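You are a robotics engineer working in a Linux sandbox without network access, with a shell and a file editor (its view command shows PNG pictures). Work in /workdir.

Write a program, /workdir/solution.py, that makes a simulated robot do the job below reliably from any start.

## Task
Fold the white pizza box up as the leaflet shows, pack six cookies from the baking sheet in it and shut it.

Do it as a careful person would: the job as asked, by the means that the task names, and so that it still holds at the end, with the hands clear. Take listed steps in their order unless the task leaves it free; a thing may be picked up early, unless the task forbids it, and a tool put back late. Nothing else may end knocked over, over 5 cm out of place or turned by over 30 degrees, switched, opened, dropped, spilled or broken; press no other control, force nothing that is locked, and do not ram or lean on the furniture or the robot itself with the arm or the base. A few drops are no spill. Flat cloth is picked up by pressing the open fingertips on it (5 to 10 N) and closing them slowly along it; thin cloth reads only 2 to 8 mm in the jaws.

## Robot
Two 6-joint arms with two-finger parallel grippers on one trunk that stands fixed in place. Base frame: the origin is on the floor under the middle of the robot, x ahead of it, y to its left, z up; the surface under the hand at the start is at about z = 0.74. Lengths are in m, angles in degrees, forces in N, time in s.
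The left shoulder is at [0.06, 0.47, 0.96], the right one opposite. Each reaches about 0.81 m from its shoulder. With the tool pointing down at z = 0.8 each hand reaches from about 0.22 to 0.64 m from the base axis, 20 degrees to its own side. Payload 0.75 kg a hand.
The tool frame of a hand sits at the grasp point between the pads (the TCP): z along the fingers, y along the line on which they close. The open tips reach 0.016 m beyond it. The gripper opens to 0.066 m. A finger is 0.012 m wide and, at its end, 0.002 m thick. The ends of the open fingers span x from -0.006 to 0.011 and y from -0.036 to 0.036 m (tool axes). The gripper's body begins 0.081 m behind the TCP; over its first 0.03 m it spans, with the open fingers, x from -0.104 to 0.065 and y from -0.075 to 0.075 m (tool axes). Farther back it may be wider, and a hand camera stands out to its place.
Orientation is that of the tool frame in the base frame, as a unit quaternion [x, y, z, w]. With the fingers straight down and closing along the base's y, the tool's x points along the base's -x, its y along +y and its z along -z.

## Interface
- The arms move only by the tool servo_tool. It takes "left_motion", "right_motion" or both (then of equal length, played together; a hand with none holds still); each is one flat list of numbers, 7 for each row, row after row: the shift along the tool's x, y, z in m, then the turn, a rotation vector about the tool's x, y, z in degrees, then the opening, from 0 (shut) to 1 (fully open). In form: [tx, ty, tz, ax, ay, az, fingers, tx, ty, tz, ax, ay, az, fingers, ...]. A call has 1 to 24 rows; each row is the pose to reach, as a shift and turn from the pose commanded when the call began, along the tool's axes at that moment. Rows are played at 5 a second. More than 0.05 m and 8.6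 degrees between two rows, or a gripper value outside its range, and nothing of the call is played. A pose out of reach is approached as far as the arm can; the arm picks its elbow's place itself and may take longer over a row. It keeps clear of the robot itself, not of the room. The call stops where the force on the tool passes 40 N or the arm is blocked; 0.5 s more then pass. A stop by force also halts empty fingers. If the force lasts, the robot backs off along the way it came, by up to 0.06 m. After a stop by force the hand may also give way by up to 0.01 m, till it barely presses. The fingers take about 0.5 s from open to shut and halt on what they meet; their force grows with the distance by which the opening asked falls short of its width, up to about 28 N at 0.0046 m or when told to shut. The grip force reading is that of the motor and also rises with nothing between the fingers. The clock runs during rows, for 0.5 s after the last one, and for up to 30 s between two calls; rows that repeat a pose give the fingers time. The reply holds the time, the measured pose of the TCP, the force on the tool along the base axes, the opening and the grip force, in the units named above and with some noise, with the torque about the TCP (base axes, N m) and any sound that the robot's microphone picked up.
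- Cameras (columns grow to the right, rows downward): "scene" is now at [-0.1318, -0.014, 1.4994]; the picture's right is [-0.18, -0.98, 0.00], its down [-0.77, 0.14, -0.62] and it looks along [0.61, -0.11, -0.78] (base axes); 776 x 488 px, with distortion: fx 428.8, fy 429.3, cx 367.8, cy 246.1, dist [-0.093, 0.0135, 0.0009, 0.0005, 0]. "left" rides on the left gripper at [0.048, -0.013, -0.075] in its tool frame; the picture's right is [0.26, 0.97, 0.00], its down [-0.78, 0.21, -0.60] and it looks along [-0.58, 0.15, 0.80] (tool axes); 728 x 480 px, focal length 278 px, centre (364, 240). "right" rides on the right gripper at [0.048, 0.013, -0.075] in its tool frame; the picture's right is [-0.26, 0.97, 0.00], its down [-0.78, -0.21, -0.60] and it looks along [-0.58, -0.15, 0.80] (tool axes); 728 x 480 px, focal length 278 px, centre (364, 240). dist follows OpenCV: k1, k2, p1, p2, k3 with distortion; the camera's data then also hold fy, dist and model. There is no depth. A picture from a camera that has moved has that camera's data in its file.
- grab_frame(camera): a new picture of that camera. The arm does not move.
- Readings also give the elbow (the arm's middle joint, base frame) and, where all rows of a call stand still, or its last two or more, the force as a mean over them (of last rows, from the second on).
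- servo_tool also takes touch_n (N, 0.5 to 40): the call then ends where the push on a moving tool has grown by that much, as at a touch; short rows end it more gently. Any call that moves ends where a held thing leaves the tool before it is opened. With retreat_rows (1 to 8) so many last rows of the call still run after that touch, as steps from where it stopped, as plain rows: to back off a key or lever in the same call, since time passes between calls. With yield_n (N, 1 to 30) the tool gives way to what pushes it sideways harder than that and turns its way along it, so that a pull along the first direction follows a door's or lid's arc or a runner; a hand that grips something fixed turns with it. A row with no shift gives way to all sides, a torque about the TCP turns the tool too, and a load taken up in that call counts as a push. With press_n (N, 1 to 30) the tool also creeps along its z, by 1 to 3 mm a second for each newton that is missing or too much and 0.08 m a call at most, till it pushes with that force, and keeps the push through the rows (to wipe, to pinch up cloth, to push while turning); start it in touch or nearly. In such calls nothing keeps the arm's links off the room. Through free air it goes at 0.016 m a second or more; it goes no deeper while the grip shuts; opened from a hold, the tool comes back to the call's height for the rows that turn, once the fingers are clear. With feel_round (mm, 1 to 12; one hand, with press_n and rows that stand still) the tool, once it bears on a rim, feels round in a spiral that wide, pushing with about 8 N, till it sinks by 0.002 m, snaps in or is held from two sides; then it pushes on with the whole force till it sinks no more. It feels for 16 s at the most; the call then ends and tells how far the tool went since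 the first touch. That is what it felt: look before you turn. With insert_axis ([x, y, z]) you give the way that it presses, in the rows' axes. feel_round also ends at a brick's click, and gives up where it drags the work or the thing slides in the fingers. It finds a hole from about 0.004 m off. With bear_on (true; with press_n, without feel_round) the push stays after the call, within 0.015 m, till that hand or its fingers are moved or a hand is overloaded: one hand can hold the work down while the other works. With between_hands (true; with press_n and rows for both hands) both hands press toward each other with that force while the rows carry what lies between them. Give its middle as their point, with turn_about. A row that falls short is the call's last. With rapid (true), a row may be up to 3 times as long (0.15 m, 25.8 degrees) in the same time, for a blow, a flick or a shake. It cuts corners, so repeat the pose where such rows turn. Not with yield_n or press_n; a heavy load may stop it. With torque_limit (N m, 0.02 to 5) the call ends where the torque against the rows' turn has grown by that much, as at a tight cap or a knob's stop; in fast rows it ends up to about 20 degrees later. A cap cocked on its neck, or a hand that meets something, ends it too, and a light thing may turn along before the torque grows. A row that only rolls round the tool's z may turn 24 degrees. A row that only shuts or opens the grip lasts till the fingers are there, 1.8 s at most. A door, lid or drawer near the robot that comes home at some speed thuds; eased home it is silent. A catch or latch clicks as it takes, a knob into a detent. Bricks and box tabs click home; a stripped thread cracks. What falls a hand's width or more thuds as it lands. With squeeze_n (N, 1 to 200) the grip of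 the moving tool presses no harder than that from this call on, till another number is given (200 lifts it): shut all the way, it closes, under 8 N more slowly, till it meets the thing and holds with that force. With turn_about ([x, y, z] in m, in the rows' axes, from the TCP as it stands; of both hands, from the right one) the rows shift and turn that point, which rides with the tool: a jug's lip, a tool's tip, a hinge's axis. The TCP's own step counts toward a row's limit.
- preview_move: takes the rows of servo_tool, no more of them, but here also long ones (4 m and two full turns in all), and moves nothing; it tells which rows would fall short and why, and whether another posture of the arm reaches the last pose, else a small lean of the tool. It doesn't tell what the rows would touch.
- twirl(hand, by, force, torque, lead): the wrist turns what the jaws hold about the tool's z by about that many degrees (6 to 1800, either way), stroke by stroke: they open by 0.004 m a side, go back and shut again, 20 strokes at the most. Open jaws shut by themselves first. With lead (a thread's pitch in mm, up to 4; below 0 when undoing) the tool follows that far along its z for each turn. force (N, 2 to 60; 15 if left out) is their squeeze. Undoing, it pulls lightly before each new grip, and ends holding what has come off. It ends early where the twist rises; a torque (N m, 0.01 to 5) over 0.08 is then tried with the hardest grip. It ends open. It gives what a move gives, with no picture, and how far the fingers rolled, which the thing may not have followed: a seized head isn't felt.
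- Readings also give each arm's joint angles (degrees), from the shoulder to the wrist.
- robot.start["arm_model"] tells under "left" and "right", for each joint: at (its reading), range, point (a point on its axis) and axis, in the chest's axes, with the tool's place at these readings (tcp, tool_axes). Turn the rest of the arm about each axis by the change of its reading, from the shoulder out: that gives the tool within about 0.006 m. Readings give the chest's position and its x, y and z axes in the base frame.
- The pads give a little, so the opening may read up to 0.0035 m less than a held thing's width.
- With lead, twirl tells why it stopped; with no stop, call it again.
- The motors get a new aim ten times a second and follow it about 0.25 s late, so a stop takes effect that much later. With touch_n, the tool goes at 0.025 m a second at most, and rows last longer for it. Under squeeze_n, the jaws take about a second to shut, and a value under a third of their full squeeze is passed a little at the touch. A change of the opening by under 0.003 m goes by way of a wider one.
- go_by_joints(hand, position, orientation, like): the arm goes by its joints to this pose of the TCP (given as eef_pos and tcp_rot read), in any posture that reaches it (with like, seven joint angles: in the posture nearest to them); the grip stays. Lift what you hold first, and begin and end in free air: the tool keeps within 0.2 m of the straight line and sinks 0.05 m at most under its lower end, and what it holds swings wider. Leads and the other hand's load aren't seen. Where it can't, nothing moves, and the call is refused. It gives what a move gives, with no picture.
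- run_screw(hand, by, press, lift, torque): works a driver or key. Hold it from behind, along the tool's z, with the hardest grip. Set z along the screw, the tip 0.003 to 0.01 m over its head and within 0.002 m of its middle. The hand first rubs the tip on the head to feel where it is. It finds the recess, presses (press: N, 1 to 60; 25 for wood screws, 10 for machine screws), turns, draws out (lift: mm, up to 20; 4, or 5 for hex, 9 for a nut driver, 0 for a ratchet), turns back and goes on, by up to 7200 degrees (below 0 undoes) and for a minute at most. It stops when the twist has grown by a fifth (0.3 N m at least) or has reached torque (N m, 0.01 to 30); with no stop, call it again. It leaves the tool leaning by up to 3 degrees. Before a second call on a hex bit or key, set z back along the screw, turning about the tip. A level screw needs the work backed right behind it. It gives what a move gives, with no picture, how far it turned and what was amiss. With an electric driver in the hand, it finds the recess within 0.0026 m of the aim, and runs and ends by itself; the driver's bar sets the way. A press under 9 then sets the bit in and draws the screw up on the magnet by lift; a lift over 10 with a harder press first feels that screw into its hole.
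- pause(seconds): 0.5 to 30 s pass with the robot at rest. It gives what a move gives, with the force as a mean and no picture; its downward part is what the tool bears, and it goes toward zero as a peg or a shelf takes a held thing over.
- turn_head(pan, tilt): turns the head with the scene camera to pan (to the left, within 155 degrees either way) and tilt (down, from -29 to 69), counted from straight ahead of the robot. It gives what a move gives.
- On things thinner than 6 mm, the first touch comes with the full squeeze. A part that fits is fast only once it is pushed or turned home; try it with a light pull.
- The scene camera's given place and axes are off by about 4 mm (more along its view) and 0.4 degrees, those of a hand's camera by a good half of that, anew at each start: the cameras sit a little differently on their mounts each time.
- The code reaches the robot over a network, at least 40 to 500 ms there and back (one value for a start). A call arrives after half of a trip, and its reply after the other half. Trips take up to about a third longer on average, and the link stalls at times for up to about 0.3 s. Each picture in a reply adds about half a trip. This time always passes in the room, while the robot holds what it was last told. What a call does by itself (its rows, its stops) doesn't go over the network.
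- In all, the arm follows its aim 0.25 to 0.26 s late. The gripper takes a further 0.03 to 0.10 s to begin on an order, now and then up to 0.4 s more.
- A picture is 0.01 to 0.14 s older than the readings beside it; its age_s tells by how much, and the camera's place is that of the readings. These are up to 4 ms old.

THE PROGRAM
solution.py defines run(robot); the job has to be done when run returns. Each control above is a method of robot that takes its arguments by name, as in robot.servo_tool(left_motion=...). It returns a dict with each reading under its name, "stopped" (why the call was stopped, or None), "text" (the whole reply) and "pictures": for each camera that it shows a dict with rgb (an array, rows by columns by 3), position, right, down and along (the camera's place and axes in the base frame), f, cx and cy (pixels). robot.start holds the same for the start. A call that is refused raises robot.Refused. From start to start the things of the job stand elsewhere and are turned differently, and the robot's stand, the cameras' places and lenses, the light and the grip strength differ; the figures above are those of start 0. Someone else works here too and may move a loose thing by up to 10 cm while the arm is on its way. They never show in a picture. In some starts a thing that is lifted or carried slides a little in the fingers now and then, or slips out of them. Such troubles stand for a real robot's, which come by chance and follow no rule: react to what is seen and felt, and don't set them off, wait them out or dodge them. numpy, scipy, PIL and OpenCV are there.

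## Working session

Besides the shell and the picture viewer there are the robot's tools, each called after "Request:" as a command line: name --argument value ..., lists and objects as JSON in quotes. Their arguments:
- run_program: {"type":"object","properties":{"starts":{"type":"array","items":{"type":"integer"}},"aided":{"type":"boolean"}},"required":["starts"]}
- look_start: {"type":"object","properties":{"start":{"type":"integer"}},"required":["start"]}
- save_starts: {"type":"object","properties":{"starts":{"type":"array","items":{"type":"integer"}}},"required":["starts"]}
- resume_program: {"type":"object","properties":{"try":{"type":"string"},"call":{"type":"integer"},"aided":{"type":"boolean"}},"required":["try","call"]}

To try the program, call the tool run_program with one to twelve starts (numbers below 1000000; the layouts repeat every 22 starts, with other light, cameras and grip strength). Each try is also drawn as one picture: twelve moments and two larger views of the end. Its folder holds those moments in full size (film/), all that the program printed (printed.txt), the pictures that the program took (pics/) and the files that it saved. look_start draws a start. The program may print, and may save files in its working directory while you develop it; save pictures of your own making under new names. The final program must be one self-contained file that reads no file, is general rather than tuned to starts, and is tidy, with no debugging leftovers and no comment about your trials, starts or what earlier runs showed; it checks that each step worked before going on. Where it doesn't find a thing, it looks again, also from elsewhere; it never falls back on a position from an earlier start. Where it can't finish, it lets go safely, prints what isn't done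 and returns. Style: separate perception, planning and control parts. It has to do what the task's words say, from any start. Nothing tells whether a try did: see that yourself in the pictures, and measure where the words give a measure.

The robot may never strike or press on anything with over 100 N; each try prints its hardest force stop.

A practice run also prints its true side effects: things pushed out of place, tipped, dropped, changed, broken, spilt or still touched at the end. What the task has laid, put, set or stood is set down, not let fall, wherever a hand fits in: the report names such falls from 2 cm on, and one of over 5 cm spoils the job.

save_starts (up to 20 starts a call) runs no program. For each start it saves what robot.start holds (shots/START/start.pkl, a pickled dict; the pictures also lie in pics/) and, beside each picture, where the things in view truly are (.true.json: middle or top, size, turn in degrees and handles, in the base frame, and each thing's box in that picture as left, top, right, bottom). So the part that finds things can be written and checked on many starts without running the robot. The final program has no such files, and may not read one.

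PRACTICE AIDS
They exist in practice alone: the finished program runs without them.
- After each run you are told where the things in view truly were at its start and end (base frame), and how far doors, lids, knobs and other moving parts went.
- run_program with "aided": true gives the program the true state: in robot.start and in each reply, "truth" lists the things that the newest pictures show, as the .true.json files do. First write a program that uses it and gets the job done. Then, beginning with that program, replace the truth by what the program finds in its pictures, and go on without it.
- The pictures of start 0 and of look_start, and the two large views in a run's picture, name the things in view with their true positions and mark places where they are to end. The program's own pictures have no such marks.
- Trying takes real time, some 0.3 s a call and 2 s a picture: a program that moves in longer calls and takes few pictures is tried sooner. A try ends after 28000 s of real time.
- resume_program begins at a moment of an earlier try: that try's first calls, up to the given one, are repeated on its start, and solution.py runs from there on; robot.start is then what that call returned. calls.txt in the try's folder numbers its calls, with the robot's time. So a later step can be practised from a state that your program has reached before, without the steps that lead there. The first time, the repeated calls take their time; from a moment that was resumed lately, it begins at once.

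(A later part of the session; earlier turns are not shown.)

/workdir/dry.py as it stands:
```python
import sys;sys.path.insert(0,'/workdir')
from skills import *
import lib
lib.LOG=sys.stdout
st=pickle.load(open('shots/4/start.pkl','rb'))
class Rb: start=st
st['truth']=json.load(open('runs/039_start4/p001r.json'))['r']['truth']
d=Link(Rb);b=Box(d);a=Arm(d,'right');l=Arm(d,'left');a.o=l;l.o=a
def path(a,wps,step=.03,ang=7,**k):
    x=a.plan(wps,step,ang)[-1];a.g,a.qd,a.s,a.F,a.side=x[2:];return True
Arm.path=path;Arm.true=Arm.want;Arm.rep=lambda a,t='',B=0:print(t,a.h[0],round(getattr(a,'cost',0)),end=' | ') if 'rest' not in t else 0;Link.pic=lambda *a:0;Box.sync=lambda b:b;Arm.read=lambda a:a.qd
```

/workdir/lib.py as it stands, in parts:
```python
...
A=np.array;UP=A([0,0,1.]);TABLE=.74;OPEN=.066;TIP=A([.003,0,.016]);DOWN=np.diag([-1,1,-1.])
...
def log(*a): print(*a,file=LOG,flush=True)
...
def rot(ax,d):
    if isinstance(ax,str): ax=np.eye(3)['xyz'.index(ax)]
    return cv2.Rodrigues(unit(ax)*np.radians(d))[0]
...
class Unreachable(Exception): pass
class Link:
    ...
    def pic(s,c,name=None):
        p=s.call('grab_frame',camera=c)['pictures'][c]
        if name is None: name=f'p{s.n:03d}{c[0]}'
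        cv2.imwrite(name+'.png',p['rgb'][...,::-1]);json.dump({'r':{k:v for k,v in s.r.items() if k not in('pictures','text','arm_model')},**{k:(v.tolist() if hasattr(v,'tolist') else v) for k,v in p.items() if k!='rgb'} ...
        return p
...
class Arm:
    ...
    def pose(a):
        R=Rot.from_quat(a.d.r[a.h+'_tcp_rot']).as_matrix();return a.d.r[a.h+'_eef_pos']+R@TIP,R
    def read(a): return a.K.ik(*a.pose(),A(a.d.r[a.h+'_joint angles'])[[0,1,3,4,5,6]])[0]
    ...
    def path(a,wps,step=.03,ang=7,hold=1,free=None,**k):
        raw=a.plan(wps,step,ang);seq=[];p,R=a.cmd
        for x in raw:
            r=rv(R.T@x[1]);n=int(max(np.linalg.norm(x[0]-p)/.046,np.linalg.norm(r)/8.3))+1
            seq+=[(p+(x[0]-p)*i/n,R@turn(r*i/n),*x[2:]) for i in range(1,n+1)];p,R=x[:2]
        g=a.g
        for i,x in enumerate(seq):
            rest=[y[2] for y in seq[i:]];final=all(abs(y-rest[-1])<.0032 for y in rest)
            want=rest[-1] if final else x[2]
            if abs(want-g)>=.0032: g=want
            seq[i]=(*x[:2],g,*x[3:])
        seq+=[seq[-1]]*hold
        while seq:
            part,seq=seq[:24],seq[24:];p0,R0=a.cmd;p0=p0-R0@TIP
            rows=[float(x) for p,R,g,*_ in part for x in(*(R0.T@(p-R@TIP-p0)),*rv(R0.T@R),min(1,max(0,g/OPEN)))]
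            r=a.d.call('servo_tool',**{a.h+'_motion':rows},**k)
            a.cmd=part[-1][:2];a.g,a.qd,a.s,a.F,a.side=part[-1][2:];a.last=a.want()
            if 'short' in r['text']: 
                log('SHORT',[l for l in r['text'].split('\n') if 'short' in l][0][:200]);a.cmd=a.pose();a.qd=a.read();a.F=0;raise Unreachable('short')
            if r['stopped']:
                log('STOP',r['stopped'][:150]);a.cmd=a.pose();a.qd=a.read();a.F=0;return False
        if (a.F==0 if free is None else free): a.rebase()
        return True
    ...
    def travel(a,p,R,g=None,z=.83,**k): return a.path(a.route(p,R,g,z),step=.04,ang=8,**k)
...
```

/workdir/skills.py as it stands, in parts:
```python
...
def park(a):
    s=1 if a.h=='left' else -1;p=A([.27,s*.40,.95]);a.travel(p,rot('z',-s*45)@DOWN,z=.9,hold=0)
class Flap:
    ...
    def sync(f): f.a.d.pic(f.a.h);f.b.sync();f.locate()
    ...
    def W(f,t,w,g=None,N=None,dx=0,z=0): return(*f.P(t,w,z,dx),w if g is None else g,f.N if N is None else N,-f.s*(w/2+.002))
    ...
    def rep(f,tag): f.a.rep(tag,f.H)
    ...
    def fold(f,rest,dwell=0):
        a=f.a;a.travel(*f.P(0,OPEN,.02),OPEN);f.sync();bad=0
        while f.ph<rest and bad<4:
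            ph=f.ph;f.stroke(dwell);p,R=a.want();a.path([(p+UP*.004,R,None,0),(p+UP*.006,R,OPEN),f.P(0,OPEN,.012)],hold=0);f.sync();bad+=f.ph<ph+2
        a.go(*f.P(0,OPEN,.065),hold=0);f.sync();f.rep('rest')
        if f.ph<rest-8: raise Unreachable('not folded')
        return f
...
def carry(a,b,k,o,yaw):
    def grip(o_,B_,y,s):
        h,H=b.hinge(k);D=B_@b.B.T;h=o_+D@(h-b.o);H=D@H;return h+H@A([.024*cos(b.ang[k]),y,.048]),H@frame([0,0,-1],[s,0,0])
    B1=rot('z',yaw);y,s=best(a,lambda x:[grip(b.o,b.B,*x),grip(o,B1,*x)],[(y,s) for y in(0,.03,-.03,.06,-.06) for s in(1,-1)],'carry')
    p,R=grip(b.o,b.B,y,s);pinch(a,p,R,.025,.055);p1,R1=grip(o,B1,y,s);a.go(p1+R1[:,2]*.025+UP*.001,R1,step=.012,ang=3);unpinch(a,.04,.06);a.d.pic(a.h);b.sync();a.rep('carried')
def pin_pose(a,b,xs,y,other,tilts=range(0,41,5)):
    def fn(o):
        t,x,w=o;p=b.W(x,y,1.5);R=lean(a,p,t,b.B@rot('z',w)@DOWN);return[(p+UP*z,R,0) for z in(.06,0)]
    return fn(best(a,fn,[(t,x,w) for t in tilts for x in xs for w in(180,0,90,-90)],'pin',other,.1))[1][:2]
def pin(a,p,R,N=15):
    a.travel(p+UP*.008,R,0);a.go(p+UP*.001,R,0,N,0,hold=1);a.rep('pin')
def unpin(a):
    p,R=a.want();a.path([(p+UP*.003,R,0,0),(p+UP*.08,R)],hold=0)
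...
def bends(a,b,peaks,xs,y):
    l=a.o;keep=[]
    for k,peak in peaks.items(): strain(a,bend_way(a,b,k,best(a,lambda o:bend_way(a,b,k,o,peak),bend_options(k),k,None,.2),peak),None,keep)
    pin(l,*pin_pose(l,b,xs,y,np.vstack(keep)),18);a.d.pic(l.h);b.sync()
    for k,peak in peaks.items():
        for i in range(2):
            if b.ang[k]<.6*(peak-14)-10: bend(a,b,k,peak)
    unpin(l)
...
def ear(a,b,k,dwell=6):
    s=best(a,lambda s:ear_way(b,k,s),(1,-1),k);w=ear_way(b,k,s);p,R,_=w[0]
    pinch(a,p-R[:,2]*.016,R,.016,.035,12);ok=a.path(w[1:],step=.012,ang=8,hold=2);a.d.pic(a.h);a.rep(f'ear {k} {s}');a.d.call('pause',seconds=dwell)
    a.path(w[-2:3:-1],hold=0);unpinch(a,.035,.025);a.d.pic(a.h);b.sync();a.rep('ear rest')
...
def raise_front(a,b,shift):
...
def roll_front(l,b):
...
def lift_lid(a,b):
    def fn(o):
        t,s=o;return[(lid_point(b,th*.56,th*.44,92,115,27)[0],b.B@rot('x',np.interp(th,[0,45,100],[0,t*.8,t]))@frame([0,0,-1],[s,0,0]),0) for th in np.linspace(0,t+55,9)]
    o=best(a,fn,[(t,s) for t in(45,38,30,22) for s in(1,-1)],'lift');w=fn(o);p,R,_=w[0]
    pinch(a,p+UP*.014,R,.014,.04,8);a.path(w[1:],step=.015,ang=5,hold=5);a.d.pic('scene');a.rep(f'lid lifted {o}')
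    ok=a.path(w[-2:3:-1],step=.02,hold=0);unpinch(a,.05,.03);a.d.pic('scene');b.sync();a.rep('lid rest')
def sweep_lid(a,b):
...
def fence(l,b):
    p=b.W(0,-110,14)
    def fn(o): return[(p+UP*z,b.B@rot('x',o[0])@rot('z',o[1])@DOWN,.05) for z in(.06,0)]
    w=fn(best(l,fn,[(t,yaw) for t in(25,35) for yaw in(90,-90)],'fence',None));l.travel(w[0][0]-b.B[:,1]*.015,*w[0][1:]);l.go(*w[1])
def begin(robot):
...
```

View /workdir/start0/pics/000_scene.png

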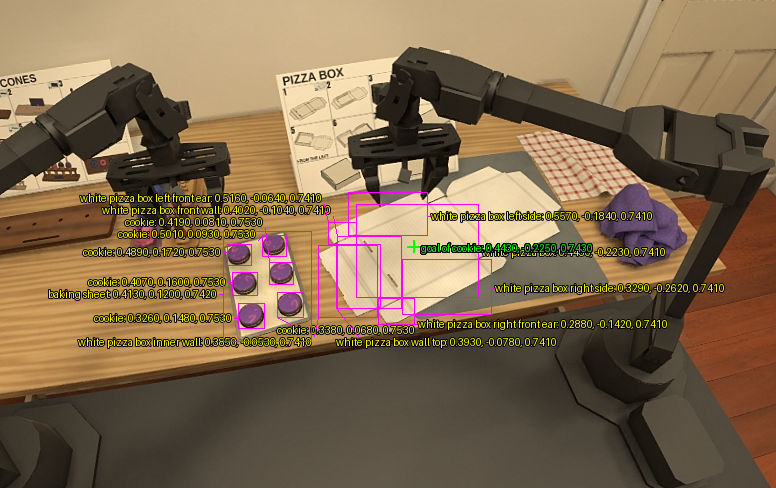

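View /workdir/v/leaf.png

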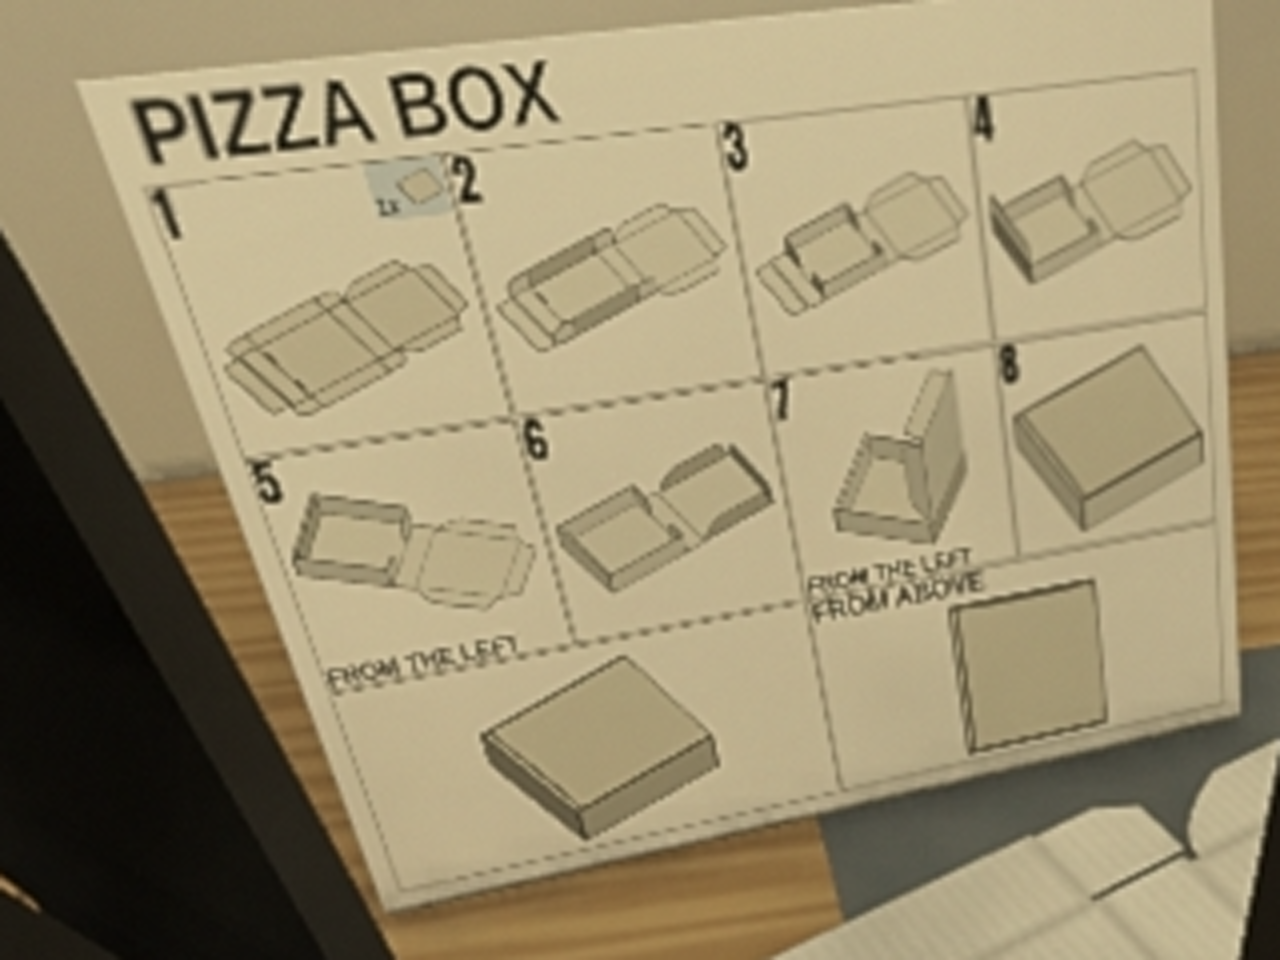

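```bash
cd /workdir; python3 - <<'E'
s=open('lib.py').read()
s=s.replace("a.cmd=a.pose();a.qd=a.read();a.F=0;raise Unreachable('short')","a.cmd=a.pose();a.qd=a.read();a.F=0;return False")
open('lib.py','w').write(s)
E
cat > main_dev.py <<'E'
import sys,traceback; sys.path.insert(0,'/workdir')
from skills import *
def run(robot):
    d,b,a,l=begin(robot);y0=b.o[1];y0=y0 if y0>-.135 else min(y0,-.185)
    def look(y=200):
        a.travel(b.W(0,y,130),b.B@rot('z',180)@DOWN,0);d.pic('scene');b.sync()
    def tray():
        Flap(a,b,'ls').fold(58)
        carry(a,b,'ls',A([.395,y0,b.o[2]]),180)
        Flap(a,b,'rs').fold(58)
        carry(a,b,'rs',A([.385 if y0<-.21 else .36,y0,b.o[2]]),180)
        look();bends(a,b,{'ls':168,'rs':168},(0,40,-40),-150);park(l);look()
        for k in('lbe','rbe','lfe','rfe'): ear(a,b,k)
        look(150);log('#front')
        raise_front(a,b,A([.012,np.clip(-.10-y0,0,.05),0]));look(150)
        pin(a,*pin_pose(a,b,(0,),60,None,(15,)));d.pic('left');b.sync()
        roll_front(l,b);unpin(a)
    def lid():
        park(l);look();a.rep('#lid')
        for k in('rlw','llw','lf'):
            Flap(a,b,k).fold(50);carry(a,b,'rs',A([.385,y0,b.o[2]]),180)
        look(260);bends(a,b,{'llw':168,'rlw':168,'lf':160},(0,30),-20);look(260)
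        pin(l,*pin_pose(l,b,(0,30),-50,None,(15,20,25,30,35)));lift_lid(a,b);unpin(l);fence(l,b);sweep_lid(a,b);park(a);park(l);d.pic('scene');a.rep('end')
    for f in(tray,lid):
        try: f()
        except Unreachable: log(traceback.format_exc()[-500:])
E
cp main_dev.py solution.py
cat > t10.py <<'E'
from dry import *
for x,y in((.385,-.221),(.36,-.19)):
    b.o=A([x,y,.7415]);b.B=rot('z',180)
    for k in b.ang: b.ang[k]=0
    b.ang.update(ls=60,rs=60);park(l)
    bends(a,b,{'ls':168,'rs':168},(0,40,-40),-150);park(l);b.ang.update(ls=90,rs=90)
    for k in('lbe','rbe','lfe','rfe'): ear(a,b,k)
    b.ang.update(lbe=90,rbe=90,lfe=90,rfe=90,fw=90,wt=90,iw=90,llw=55,rlw=55,lf=55);b.o[0]=.385
    bends(a,b,{'llw':168,'rlw':168,'lf':160},(0,30),-20);b.ang.update(llw=90,rlw=90,lf=90)
    pin(l,*pin_pose(l,b,(0,30),-50,None,(15,20,25,30,35)));lift_lid(a,b);unpin(l);b.ang.update(bw=30,l=30);fence(l,b);sweep_lid(a,b);park(a);park(l);print()
E
sed -i 's/Link.pic=lambda \*a:0/Link.pic=lambda *a:0;Link.call=lambda *a,**k:0/' dry.py; python3 t10.py
```

```text
pin l 1 | bend ls (0, 0, 0) r 1 | bent r 1 | bend ls (0, 0, 0) r 1 | bent r 1 | bend rs (0, 0, 180) r 1 | bent r 1 | bend rs (0, 0, 180) r 1 | bent r 1 | pinch r 2 | ear lbe 1 r 2 | pinch r 2 | ear rbe 1 r 2 | pinch r 3 | ear lfe -1 r 3 | pinch r 3 | ear rfe -1 r 3 | STRAIN pin 221 (40, 0, 90)Traceback (most recent call last):
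  File "/workdir/t10.py", line 9, in <module>
    bends(a,b,{'llw':168,'rlw':168,'lf':160},(0,30),-20);b.ang.update(llw=90,rlw=90,lf=90)
    ~~~~~^^^^^^^^^^^^^^^^^^^^^^^^^^^^^^^^^^^^^^^^^^^^^^^
  File "/workdir/skills.py", line 124, in bends
    pin(l,*pin_pose(l,b,xs,y,np.vstack(keep)),18);a.d.pic(l.h);b.sync()
    ~~~^^^^^^^^^^^^^^^^^^^^^^^^^^^^^^^^^^^^^^^^^^
  File "/workdir/skills.py", line 106, in pin
    a.travel(p+UP*.008,R,0);a.go(p+UP*.001,R,0,N,0,hold=1);a.rep('pin')
    ~~~~~~~~^^^^^^^^^^^^^^^
  File "/workdir/lib.py", line 141, in travel
    def travel(a,p,R,g=None,z=.83,**k): return a.path(a.route(p,R,g,z),step=.04,ang=8,**k)
                                               ~~~~~~^^^^^^^^^^^^^^^^^^^^^^^^^^^^^^^^^^^^^
  File "/workdir/dry.py", line 10, in path
    x=a.plan(wps,step,ang)[-1];a.g,a.qd,a.s,a.F,a.side=x[2:];return True
      ~~~~~~^^^^^^^^^^^^^^
  File "/workdir/lib.py", line 95, in plan
    if e>2e-3: raise Unreachable(f'{a.h} {e:.3f} {f1(qn)} {f1(p1,3)}')
               ^^^^^^^^^^^^^^^^^^^^^^^^^^^^^^^^^^^^^^^^^^^^^^^^^^^^^^^
lib.Unreachable: left 0.052 [64.3 70.0 22.7 -0.1 44.0 -25.7] [0.385 -0.201 0.751]
```

```bash
cd /workdir; sed -i 's/b.o\[0\]=.385$/b.o[:2]=.385,y+.095/; s/(0,30),-20)/(0,30,55),-50)/' t10.py; python3 t10.py; python3 - <<'E'
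s=open('main_dev.py').read()
s=s.replace("Flap(a,b,k).fold(50);carry(a,b,'rs',A([.385,y0,b.o[2]]),180)","carry(a,b,'rs',A([.385,y0+np.clip(-.1-y0,0,.095),b.o[2]]),180);Flap(a,b,k).fold(50)").replace("(0,30),-20)","(0,30,55),-50)")
open('main_dev.py','w').write(s)
E
cp main_dev.py solution.py
```

```text
pin l 1 | bend ls (0, 0, 0) r 1 | bent r 1 | bend ls (0, 0, 0) r 1 | bent r 1 | bend rs (0, 0, 180) r 1 | bent r 1 | bend rs (0, 0, 180) r 1 | bent r 1 | pinch r 2 | ear lbe 1 r 2 | pinch r 2 | ear rbe 1 r 2 | pinch r 3 | ear lfe -1 r 3 | pinch r 3 | ear rfe -1 r 3 | pin l 1 | bend llw (0, 0, 0) r 0 | bent r 0 | bend llw (0, 0, 0) r 0 | bent r 0 | bend rlw (0, 0, 180) r 0 | bent r 0 | bend rlw (0, 0, 180) r 0 | bent r 0 | bend lf (0, 0, 0) r 2 | bent r 2 | bend lf (0, 0, 0) r 2 | bent r 2 | pin l 1 | pinch r 1 | lid lifted (38, 1) r 1 | sweep (30, 180) 109 r 0 | sweep (30, 180) 150 r 0 | sweep (30, 180) 160 r 0 | sweep (30, 180) 168 r 0 | sweep (30, 180) 174 r 0 | sweep (30, 180) 180 r 0 | pressed r 0 | let go r 0 | 
pin l 2 | bend ls (0, 0, 0) r 1 | bent r 1 | bend ls (0, 0, 0) r 1 | bent r 1 | bend rs (0, 0, 180) r 1 | bent r 1 | bend rs (0, 0, 180) r 1 | bent r 1 | pinch r 2 | ear lbe 1 r 2 | pinch r 3 | ear rbe 1 r 3 | pinch r 3 | ear lfe -1 r 3 | pinch r 3 | ear rfe -1 r 3 | pin l 1 | bend llw (0, 0, 0) r 0 | bent r 0 | bend llw (0, 0, 0) r 0 | bent r 0 | bend rlw (0, 0, 180) r 1 | bent r 1 | bend rlw (0, 0, 180) r 1 | bent r 1 | bend lf (0, 0, 180) r 2 | bent r 2 | bend lf (0, 0, 180) r 2 | bent r 2 | pin l 1 | pinch r 3 | lid lifted (38, 1) r 3 | sweep (30, 180) 109 r 0 | sweep (30, 180) 150 r 0 | sweep (30, 180) 160 r 0 | sweep (30, 180) 168 r 0 | sweep (30, 180) 174 r 0 | sweep (30, 180) 180 r 0 | pressed r 0 | let go r 0 | 
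```

Request:
run_program --starts '[6,0,15,13]' --aided true

```text
start 6: the program ran to its end; ended at 364 s after 225 calls; force stops 3, the hardest at 47 N; side effects: cookie sheet was pushed out of place; picture: runs/045_start6/film.png
truly, at the start (base frame, m): white pizza box middle [0.374, -0.221, 0.741], turned 175.0 degrees; cookie middle [0.397, 0.12, 0.753], turned -47.0 degrees; white pizza box inside top [0.374, -0.223, 0.743], turned 175.0 degrees; cookie middle [0.32, 0.142, 0.753], turned -97.0 degrees; cookie middle [0.343, 0.221, 0.753], turned 3.0 degrees; cookie middle [0.297, 0.064, 0.753], turned 163.0 degrees; cookie middle [0.373, 0.041, 0.753], turned -147.0 degrees; cookie middle [0.42, 0.198, 0.753], turned 53.0 degrees; baking sheet middle [0.358, 0.131, 0.742], turned -17.0 degrees; stand pillar middle [0.516, 0.252, 0.789], turned -90.0 degrees; stand pillar middle [0.568, 0.252, 0.789], turned -90.0 degrees; pink ice cream ball middle [0.526, 0.34, 0.771], turned -20.0 degrees; wafer roll middle [0.616, 0.252, 0.783], turned -90.0 degrees; white pizza box inner wall middle [0.391, -0.042, 0.741], turned to 0.0 degrees (shut 90.0, open 0.0); white pizza box wall top middle [0.388, -0.068, 0.741], turned to -0.0 degrees (shut 90.0, open 0.0); white pizza box right front ear middle [0.266, -0.083, 0.741], turned to -0.0 degrees (shut 90.0, open 0.0)
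truly, at the end (base frame, m): white pizza box middle [0.388, -0.139, 0.742], turned 172.0 degrees; cookie middle [0.371, 0.206, 0.753], turned -49.0 degrees; white pizza box inside top [0.388, -0.14, 0.743], turned 172.0 degrees; cookie middle [0.295, 0.232, 0.753], turned -99.0 degrees; cookie middle [0.322, 0.309, 0.753], turned 1.0 degrees; cookie middle [0.269, 0.154, 0.753], turned 161.0 degrees; cookie middle [0.344, 0.128, 0.753], turned -149.0 degrees; cookie middle [0.398, 0.283, 0.753], turned 51.0 degrees; white pizza box right lid wing middle [0.244, -0.371, 0.746], turned to 13.0 degrees (shut 90.0, open 0.0); white pizza box lid middle [0.354, -0.383, 0.741], turned to 0.0 degrees (shut 90.0, open 0.0); white pizza box right back ear middle [0.265, -0.248, 0.763], turned to -0.5 degrees (shut 90.0, open 0.0); white pizza box lid flap middle [0.338, -0.498, 0.742], turned to 0.2 degrees (shut 90.0, open 0.0); white pizza box back wall middle [0.371, -0.263, 0.742], turned to -0.0 degrees (shut 90.0, open 0.0); white pizza box left lid wing middle [0.463, -0.401, 0.742], turned to 0.3 degrees (shut 90.0, open 0.0); white pizza box left back ear middle [0.448, -0.251, 0.77], turned to 80.0 degrees (shut 90.0, open 0.0); white pizza box right side middle [0.282, -0.124, 0.763], turned to 63.7 degrees (shut 90.0, open 0.0)
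truly, parts that move: white pizza box inner wall turns from 90 (shut) to 0 (open) degrees: 0 at the start, 0 to 1 on the way, 0.4 at the end; white pizza box wall top turns from 90 (shut) to 0 (open) degrees: -0 at the start, -0.4 to 0.4 on the way, -0.1 at the end; white pizza box right front ear turns from 90 (shut) to 0 (open) degrees: -0 at the start, -0 to 0.3 on the way, 0.2 at the end; white pizza box front wall turns from 90 (shut) to 0 (open) degrees: -0 at the start, -0.6 to 0.5 on the way, 0.2 at the end; white pizza box right side turns from 90 (shut) to 0 (open) degrees: 0 at the start, 0 to 119.9 on the way, 63.7 at the end; white pizza box left side turns from 90 (shut) to 0 (open) degrees: 0 at the start, 0 to 140.7 on the way, 80.4 at the end; white pizza box left front ear turns from 90 (shut) to 0 (open) degrees: -0 at the start, -7.8 to -0 on the way, -1 at the end; white pizza box back wall turns from 90 (shut) to 0 (open) degrees: -0 at the start, -0.3 to 2.6 on the way, -0 at the end

start 0: the program ran to its end; ended at 369 s after 229 calls; force stops 3, the hardest at 48 N; side effects: none; picture: runs/045_start0/film.png
truly, at the start (base frame, m): white pizza box middle [0.443, -0.223, 0.741], turned -161.0 degrees; cookie middle [0.407, 0.16, 0.753], turned -161.0 degrees; white pizza box inside top [0.443, -0.225, 0.743], turned -161.0 degrees; cookie middle [0.338, 0.068, 0.753], turned 149.0 degrees; cookie middle [0.489, 0.172, 0.753], turned -61.0 degrees; cookie middle [0.501, 0.093, 0.753], turned -11.0 degrees; cookie middle [0.419, 0.081, 0.753], turned -111.0 degrees; cookie middle [0.326, 0.148, 0.753], turned 99.0 degrees; white pizza box right front ear middle [0.288, -0.142, 0.741], turned to -0.0 degrees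 (shut 90.0, open 0.0); white pizza box front wall middle [0.402, -0.104, 0.741], turned to -0.0 degrees (shut 90.0, open 0.0); white pizza box wall top middle [0.393, -0.078, 0.741], turned to -0.0 degrees (shut 90.0, open 0.0); white pizza box inner wall middle [0.385, -0.053, 0.741], turned to 0.0 degrees (shut 90.0, open 0.0); white pizza box right side middle [0.329, -0.262, 0.741], turned to 0.0 degrees (shut 90.0, open 0.0); baking sheet middle [0.413, 0.12, 0.742], turned -81.0 degrees; white pizza box left front ear middle [0.516, -0.064, 0.741], turned to -0.0 degrees (shut 90.0, open 0.0); white pizza box left side middle [0.557, -0.184, 0.741], turned to 0.0 degrees (shut 90.0, open 0.0)
truly, at the end (base frame, m): white pizza box middle [0.377, -0.14, 0.742], turned 177.0 degrees; cookie middle [0.407, 0.161, 0.753], turned -161.0 degrees; white pizza box inside top [0.377, -0.142, 0.744], turned 177.0 degrees; cookie middle [0.321, 0.103, 0.753], turned 120.0 degrees; cookie middle [0.488, 0.174, 0.753], turned -61.0 degrees; cookie middle [0.501, 0.095, 0.753], turned -11.0 degrees; cookie middle [0.413, 0.1, 0.753], turned -126.0 degrees; cookie middle [0.326, 0.152, 0.753], turned 98.0 degrees; white pizza box right lid wing middle [0.254, -0.384, 0.743], turned to 4.9 degrees (shut 90.0, open 0.0); white pizza box lid middle [0.365, -0.386, 0.741], turned to 0.0 degrees (shut 90.0, open 0.0); white pizza box right back ear middle [0.293, -0.245, 0.771], turned to 66.9 degrees (shut 90.0, open 0.0); white pizza box lid flap middle [0.359, -0.502, 0.742], turned to 0.2 degrees (shut 90.0, open 0.0); white pizza box back wall middle [0.37, -0.266, 0.742], turned to 0.4 degrees (shut 90.0, open 0.0); white pizza box left lid wing middle [0.475, -0.395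, 0.742], turned to 0.3 degrees (shut 90.0, open 0.0); white pizza box left back ear middle [0.446, -0.251, 0.769], turned to 70.6 degrees (shut 90.0, open 0.0); white pizza box right side middle [0.274, -0.136, 0.766], turned to 75.5 degrees (shut 90.0, open 0.0)
truly, parts that move: white pizza box right front ear turns from 90 (shut) to 0 (open) degrees: -0 at the start, -4.3 to 0.5 on the way, -1.3 at the end; white pizza box front wall turns from 90 (shut) to 0 (open) degrees: -0 at the start, -0.4 to 2 on the way, 2 at the end; white pizza box wall top turns from 90 (shut) to 0 (open) degrees: -0 at the start, -0 to 0.9 on the way, 0.6 at the end; white pizza box inner wall turns from 90 (shut) to 0 (open) degrees: 0 at the start, 0 to 0.3 on the way, 0.3 at the end; white pizza box right side turns from 90 (shut) to 0 (open) degrees: 0 at the start, 0 to 135.9 on the way, 75.5 at the end; white pizza box left front ear turns from 90 (shut) to 0 (open) degrees: -0 at the start, -7.8 to -0 on the way, -1 at the end; white pizza box left side turns from 90 (shut) to 0 (open) degrees: 0 at the start, 0 to 140.8 on the way, 81.8 at the end; white pizza box back wall turns from 90 (shut) to 0 (open) degrees: -0 at the start, -0.6 to 0.5 on the way, 0.4 at the end

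start 15: the program ran to its end; ended at 519 s after 304 calls; force stops 3, the hardest at 42 N; side effects: cookie sheet was pushed out of place; picture: runs/045_start15/film.png
truly, at the start (base frame, m): white pizza box middle [0.351, -0.24, 0.741], turned -158.0 degrees; cookie middle [0.334, 0.04, 0.753], turned -169.0 degrees; white pizza box inside top [0.351, -0.242, 0.743], turned -158.0 degrees; cookie middle [0.38, 0.216, 0.753], turned 81.0 degrees; cookie middle [0.302, 0.2, 0.753], turned 31.0 degrees; cookie middle [0.412, 0.055, 0.753], turned -119.0 degrees; cookie middle [0.396, 0.136, 0.753], turned -19.0 degrees; cookie middle [0.318, 0.12, 0.753], turned -69.0 degrees; white pizza box left side middle [0.463, -0.195, 0.741], turned to 0.0 degrees (shut 90.0, open 0.0); white pizza box left front ear middle [0.415, -0.077, 0.741], turned to -0.0 degrees (shut 90.0, open 0.0); white pizza box front wall middle [0.303, -0.123, 0.741], turned to -0.0 degrees (shut 90.0, open 0.0); white pizza box left back ear middle [0.509, -0.311, 0.741], turned to 0.0 degrees (shut 90.0, open 0.0); white pizza box back wall middle [0.398, -0.357, 0.741], turned to -0.0 degrees (shut 90.0, open 0.0); baking sheet middle [0.357, 0.128, 0.742], turned 11.0 degrees; white pizza box wall top middle [0.293, -0.098, 0.741], turned to -0.0 degrees (shut 90.0, open 0.0); white pizza box inner wall middle [0.283, -0.073, 0.741], turned to 0.0 degrees (shut 90.0, open 0.0)
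truly, at the end (base frame, m): white pizza box middle [0.414, -0.152, 0.742], turned 179.0 degrees; cookie middle [0.318, 0.097, 0.753], turned -174.0 degrees; white pizza box inside top [0.414, -0.154, 0.743], turned 179.0 degrees; cookie middle [0.381, 0.268, 0.753], turned 75.0 degrees; cookie middle [0.302, 0.261, 0.753], turned 26.0 degrees; cookie middle [0.397, 0.105, 0.753], turned -125.0 degrees; cookie middle [0.389, 0.186, 0.753], turned -25.0 degrees; cookie middle [0.31, 0.179, 0.753], turned -74.0 degrees; white pizza box left lid wing middle [0.521, -0.403, 0.742], turned to 0.6 degrees (shut 90.0, open 0.0); white pizza box lid middle [0.41, -0.398, 0.741], turned to 0.0 degrees (shut 90.0, open 0.0); white pizza box left back ear middle [0.487, -0.258, 0.769], turned to 75.0 degrees (shut 90.0, open 0.0); white pizza box lid flap middle [0.409, -0.514, 0.742], turned to 0.4 degrees (shut 90.0, open 0.0); white pizza box back wall middle [0.412, -0.278, 0.742], turned to -0.0 degrees (shut 90.0, open 0.0); white pizza box right lid wing middle [0.311, -0.4, 0.759], turned to 67.9 degrees (shut 90.0, open 0.0); white pizza box left side middle [0.514, -0.153, 0.765], turned to 81.2 degrees (shut 90.0, open 0.0); white pizza box right back ear middle [0.299, -0.275, 0.758], turned to 0.2 degrees (shut 90.0, open 0.0)
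truly, parts that move: white pizza box left side turns from 90 (shut) to 0 (open) degrees: 0 at the start, 0 to 141.6 on the way, 81.2 at the end; white pizza box left front ear turns from 90 (shut) to 0 (open) degrees: -0 at the start, -9.6 to 0.1 on the way, -1.5 at the end; white pizza box front wall turns from 90 (shut) to 0 (open) degrees: -0 at the start, -0.5 to 0.5 on the way, 0.2 at the end; white pizza box left back ear turns from 90 (shut) to 0 (open) degrees: 0 at the start, -9.7 to 155.8 on the way, 75 at the end; white pizza box back wall turns from 90 (shut) to 0 (open) degrees: -0 at the start, -0.9 to 0.2 on the way, -0 at the end; white pizza box wall top turns from 90 (shut) to 0 (open) degrees: -0 at the start, -0 to 0.6 on the way, 0.1 at the end; white pizza box inner wall turns from 90 (shut) to 0 (open) degrees: 0 at the start, 0 to 0.4 on the way, 0.2 at the end; white pizza box right side turns from 90 (shut) to 0 (open) degrees: 0 at the start, 0 to 125.4 on the way, 44.6 at the end

start 13: the program ran to its end; ended at 367 s after 234 calls; force stops 4, the hardest at 54 N; side effects: none; picture: runs/045_start13/film.png
truly, at the start (base frame, m): white pizza box middle [0.356, -0.199, 0.741], turned -148.0 degrees; cookie middle [0.478, 0.12, 0.753], turned -20.0 degrees; white pizza box inside top [0.357, -0.201, 0.743], turned -148.0 degrees; cookie middle [0.478, 0.2, 0.753], turned -70.0 degrees; cookie middle [0.396, 0.2, 0.753], turned -170.0 degrees; cookie middle [0.314, 0.12, 0.753], turned 140.0 degrees; cookie middle [0.314, 0.2, 0.753], turned 90.0 degrees; cookie middle [0.396, 0.12, 0.753], turned -120.0 degrees; baking sheet middle [0.396, 0.16, 0.742], turned -90.0 degrees; stand pillar middle [0.516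, 0.352, 0.789], turned -90.0 degrees; white pizza box front wall middle [0.29, -0.092, 0.741], turned to -0.0 degrees (shut 90.0, open 0.0); white pizza box wall top middle [0.276, -0.069, 0.741], turned to 0.0 degrees (shut 90.0, open 0.0); white pizza box inner wall middle [0.262, -0.046, 0.741], turned to 0.0 degrees (shut 90.0, open 0.0); white pizza box left front ear middle [0.392, -0.027, 0.741], turned to -0.0 degrees (shut 90.0, open 0.0); white pizza box left side middle [0.459, -0.136, 0.741], turned to 0.0 degrees (shut 90.0, open 0.0); stand pillar middle [0.568, 0.352, 0.789], turned -90.0 degrees
truly, at the end (base frame, m): white pizza box middle [0.386, -0.112, 0.742], turned 178.0 degrees; cookie middle [0.475, 0.125, 0.753], turned -22.0 degrees; white pizza box inside top [0.386, -0.114, 0.743], turned 178.0 degrees; cookie middle [0.478, 0.205, 0.753], turned -72.0 degrees; cookie middle [0.396, 0.208, 0.753], turned -172.0 degrees; cookie middle [0.311, 0.131, 0.753], turned 138.0 degrees; cookie middle [0.314, 0.211, 0.753], turned 88.0 degrees; cookie middle [0.393, 0.128, 0.753], turned -122.0 degrees; white pizza box right lid wing middle [0.265, -0.357, 0.742], turned to 0.1 degrees (shut 90.0, open 0.0); white pizza box lid middle [0.376, -0.358, 0.741], turned to 0.0 degrees (shut 90.0, open 0.0); white pizza box right back ear middle [0.304, -0.211, 0.772], turned to 80.6 degrees (shut 90.0, open 0.0); white pizza box lid flap middle [0.371, -0.474, 0.742], turned to 0.3 degrees (shut 90.0, open 0.0); white pizza box back wall middle [0.381, -0.238, 0.742], turned to -0.0 degrees (shut 90.0, open 0.0); white pizza box left lid wing middle [0.486, -0.366, 0.742], turned to 0.2 degrees (shut 90.0, open 0.0); white pizza box left back ear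 middle [0.456, -0.22, 0.769], turned to 74.4 degrees (shut 90.0, open 0.0); white pizza box right side middle [0.283, -0.108, 0.765], turned to 73.6 degrees (shut 90.0, open 0.0)
truly, parts that move: white pizza box front wall turns from 90 (shut) to 0 (open) degrees: -0 at the start, -0.6 to 0.5 on the way, 0.3 at the end; white pizza box wall top turns from 90 (shut) to 0 (open) degrees: 0 at the start, -0.1 to 0.6 on the way, -0.1 at the end; white pizza box inner wall turns from 90 (shut) to 0 (open) degrees: 0 at the start, 0 to 0.8 on the way, 0.8 at the end; white pizza box left front ear turns from 90 (shut) to 0 (open) degrees: -0 at the start, -9 to -0 on the way, -0.9 at the end; white pizza box left side turns from 90 (shut) to 0 (open) degrees: 0 at the start, 0 to 141.5 on the way, 80.5 at the end; white pizza box right side turns from 90 (shut) to 0 (open) degrees: 0 at the start, 0 to 130.5 on the way, 73.6 at the end; white pizza box back wall turns from 90 (shut) to 0 (open) degrees: -0 at the start, -0.9 to 0.2 on the way, -0 at the end; white pizza box right back ear turns from 90 (shut) to 0 (open) degrees: 0 at the start, -1.2 to 162 on the way, 80.6 at the end
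```

```bash
cd /workdir; cat > lg <<'E'
#!/bin/bash
for f in $(ls -d /workdir/runs/$1*); do echo "== $f"; grep -v 'calib\|^touch\|pinch r\|^  \|Traceback\|^$' $f/log.txt | sed -E 's/ e \[[^]]*\] \[[^]]*\]//; s/^STOP stopped in (row [0-9]+) \((left|right) hand\): (.{30}).*/STOP \1 \2 \3/; s/ d[0-9]+ z[-0-9.]+ t[-0-9.]+//; s/ 74[12]\]/]/' | cut -c1-190 | sed -n "${2:-1},${3:-999}p"; tail -n 2 $f/printed.txt | cut -c1-200; done
E
./lg 045_start0; ./lg 045_start15 | tail -n 32
```

```text
== /workdir/runs/045_start0
29 ls 0 sh[0.6] F25 w62 top 22 w61 r F [-9 -1 31] w 46.5 2 box[447 -221] -161 ls=3
39 ls 3 sh[0.2 0.6] F22 w63 top 22 w62 r F [4 1 29] w 61.8 16 box[455 -217] -162 ls=22
48 ls 7 sh[0.9] F23 w61 top 65 w54 r F [5 -0 22] w 51.9 6 box[449 -221] -161 ls=63
56 ls 22 sh[0.5] F25 w63 top 84 w49 r F [4 -0 17] w 43.0 6 box[443 -223] -161 ls=88
65 ls 46 sh[0.7] F22 w52 top 117 w20 r F [3 -0 19] w 16.0 6 box[446 -222] -160 ls=136 lfe=-3 lbe=-3
70 rest r F [9 1 -1] w 66.1 0 box[426 -233] -158 ls=76
77 carried r F [0 -1 -3] w 60.1 0 box[402 -221] -180 ls=76
88 rs 0 sh[1.1 0.9 -0.1 1.0 0.9] F32 w59 top 22 w58 r F [6 6 25] w 57.7 15 box[399 -221] -179 rs=21 ls=76
97 rs 5 sh[0.1] F19 w61 top 61 w54 r F [4 -0 22] w 50.1 6 box[407 -221] 180 rs=58 ls=76
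105 rs 20 sh[0.0] F22 w59 top 79 w48 r F [4 2 22] w 46.3 4 box[415 -221] 178 rs=80 ls=76
113 rs 38 sh[0.1] F18 w53 top 124 w18 r F [2 -0 19] w 14.6 5 box[425 -220] 177 rs=135 ls=76
STOP row 6 right the held thing left the tool; 
118 rest r F [-0 -0 -4] w 65.8 0 box[452 -222] 175 rs=72 ls=75
124 carried r F [-1 -0 -3] w 60.0 0 box[377 -219] -180 rs=72 ls=75
128 pin l F [-0 0 26] w 0.0 22 box[377 -219] 180
132 bend ls (0, 0, 0) r F [5 -1 17] w 0.0 22 box[377 -219] 180 ls=141 lfe=-8 lbe=-8
134 bent r F [4 3 -2] w 0.0 22 box[372 -221] 178 ls=81
137 bend ls (0, 0, 0) r F [4 -2 16] w 0.0 22 box[372 -221] 178 ls=141 lfe=-8 lbe=-8
139 bent r F [5 4 -3] w 0.0 22 box[366 -223] 177 ls=82
STOP row 14 right the force on the tool passed i
142 bend rs (0, 0, 180) r F [-1 0 3] w 0.4 1 box[372 -223] 178 rs=136 rfe=-4 rbe=-4
144 bent r F [-0 1 -3] w 0.2 0 box[393 -224] 179 rs=76
147 bend rs (0, 0, 180) r F [-3 -3 3] w 0.2 0 box[448 -228] 177 rs=86 rfe=-3
149 bent r F [-1 -0 -3] w 0.2 0 box[452 -228] 177 rs=76
160 ear lbe 1 r F [-4 -1 2] w 2.3 14 box[486 -205 743] 161 t1 lbe=148 ls=87 rs=76
164 ear rest r F [0 -0 -4] w 25.1 0 box[485 -203] 161 lbe=70 ls=82 rs=76
170 ear rbe 1 r F [3 1 -1] w 2.3 13 box[454 -153 743] -175 rbe=140 rs=88 lbe=70 ls=82
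174 ear rest r F [-0 0 -3] w 25.3 0 box[452 -155] -175 rbe=67 rs=76 lbe=70 ls=82
STRAIN lfe 1324 -1
 return a.path(a.route(p,R,g,z),step=.04,ang=8,**k)
lib.Unreachable: right 0.014 [43.0 70.7 4.0 2.6 121.4 132.7] [0.541 -0.005 0.806]
177 #lid r F [-5 -1 -0] w 0.0 17 box[452 -155] -175 lbe=70 rbe=67 ls=82
183 carried r F [-0 -0 -2] w 60.0 0 box[382 -128] 179 rs=76 rbe=67 fw=2 ls=82
194 rlw 0 sh[0.0 0.1 0.0 0.0 -0.0] F35 w55 top 22 w54 r F [7 1 23] w 52.9 16 box[382 -128] 179 rlw=24 rbe=67 lbe=70 rs=76
STOP row 4 right the force on the tool passed i
STOP row 3 right the force on the tool passed i
215 rlw 6 sh[1.0] F35 w54 top 76 w44 r F [4 1 1] w 33.6 0 box[385 -129] -180 t1 rlw=5 rbe=67 lbe=71 rs=76
224 rlw 5 sh[1.0] F33 w54 top 76 w44 r F [4 1 2] w 34.6 0 box[383 -137] 179 rlw=5 rbe=67 lbe=71 rs=76
229 rest r F [-1 -1 -2] w 65.9 0 box[377 -140] 177 rlw=5 rbe=67 lbe=71 rs=76
lib.Unreachable: not folded
147 pin l F [-8 14 24] w 0.0 21 box[378 -241] 179 rs=66
151 bend ls (0, 0, 0) r F [4 -1 12] w 0.0 22 box[373 -244] 178 ls=139 lfe=-5 lbe=-5
153 bent r F [5 3 -2] w 0.0 23 box[368 -246] 176 ls=77 rs=65
156 bend ls (0, 0, 0) r F [6 -0 17] w 0.0 22 box[368 -247] 176 ls=142 lfe=-10 lbe=-10
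158 bent r F [4 2 -3] w 0.0 22 box[362 -249] 174 ls=82 lbe=-2 rs=65
161 bend rs (0, 0, 180) r F [-14 -12 8] w 0.0 22 box[436 -216] -167 rs=17
163 bent r F [-0 0 -3] w 0.0 22 box[439 -214] -166 rs=42
166 bend rs (0, 0, 180) r F [-3 -3 1] w 0.0 22 box[439 -215] -166 rs=35
168 bent r F [0 0 -3] w 0.0 23 box[439 -215] -166 rs=35
178 ear lbe 1 r F [-4 -4 0] w 2.3 12 box[449 -195 744] -174 t1 lbe=156 ls=86
182 ear rest r F [0 0 -3] w 25.4 0 box[442 -194] -172 lbe=75 ls=82 rs=35
189 ear rbe 1 r F [5 2 -2] w 0.0 2 box[442 -194] -172 rs=35 lbe=75 ls=82
193 ear rest r F [0 -1 -3] w 24.9 0 box[442 -194] -172 rs=35 lbe=75 ls=82
STRAIN lfe 887 -1
 return a.path(a.route(p,R,g,z),step=.04,ang=8,**k)
lib.Unreachable: right 0.013 [41.7 69.7 2.6 3.9 102.7 124.5] [0.523 -0.040 0.806]
196 #lid r F [-5 -1 -0] w 0.0 13 box[442 -194] -172 lbe=75 ls=82
203 carried r F [-1 -1 -3] w 60.0 0 box[409 -155] 179 rs=39 ls=82
STOP row 2 right the force on the tool passed i
STOP row 4 right the force on the tool passed i
220 rlw 0 sh[1.0 0.9] F26 w52 top 22 w51 r F [-1 -0 0] w 57.6 0 box[411 -155] 178 lbe=75 rs=39
232 rlw 1 sh[1.0 0.1 0.5 1.1 1.0] F28 w52 top 22 w51 r F [12 4 25] w 50.6 17 box[411 -155] 178 rlw=22 lbe=75 rs=39
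240 rlw 5 sh[1.0] F20 w60 top 74 w48 r F [7 3 19] w 46.8 6 box[417 -153] 179 rlw=73 lbe=75 rs=39
249 rlw 27 sh[-0.1] F22 w50 top 109 w29 r F [3 0 2] w 2.9 12 box[429 -149] -178 rlw=126 lbe=75 rs=39
254 rest r F [0 -1 -3] w 65.6 0 box[430 -152] -179 rlw=68 lbe=75 rs=39
261 carried r F [0 1 -3] w 59.8 0 box[405 -151] 177 rs=45 lbe=75
271 llw 0 sh[0.9 0.9] F26 w55 top 22 w54 r F [-1 -1 20] w 40.4 0 box[406 -151] 178 lbe=75 rlw=68 ls=81
279 llw 0 sh[0.9] F26 w55 top 22 w54 r F [1 1 23] w 40.4 0 box[408 -151] 178 lbe=75 rlw=68 ls=81
291 llw 1 sh[-0.1 0.4 1.1 0.7] F26 w55 top 22 w54 r F [-1 -0 22] w 40.6 0 box[411 -152] 179 lbe=75 rlw=68 ls=81
299 llw 0 sh[0.9] F21 w54 top 22 w53 r F [2 -1 22] w 40.8 0 box[414 -152] 179 lbe=75 rlw=68 ls=81
304 rest r F [-0 -0 -3] w 65.6 0 box[414 -152] 179 lbe=75 rlw=68 ls=81
lib.Unreachable: not folded
```

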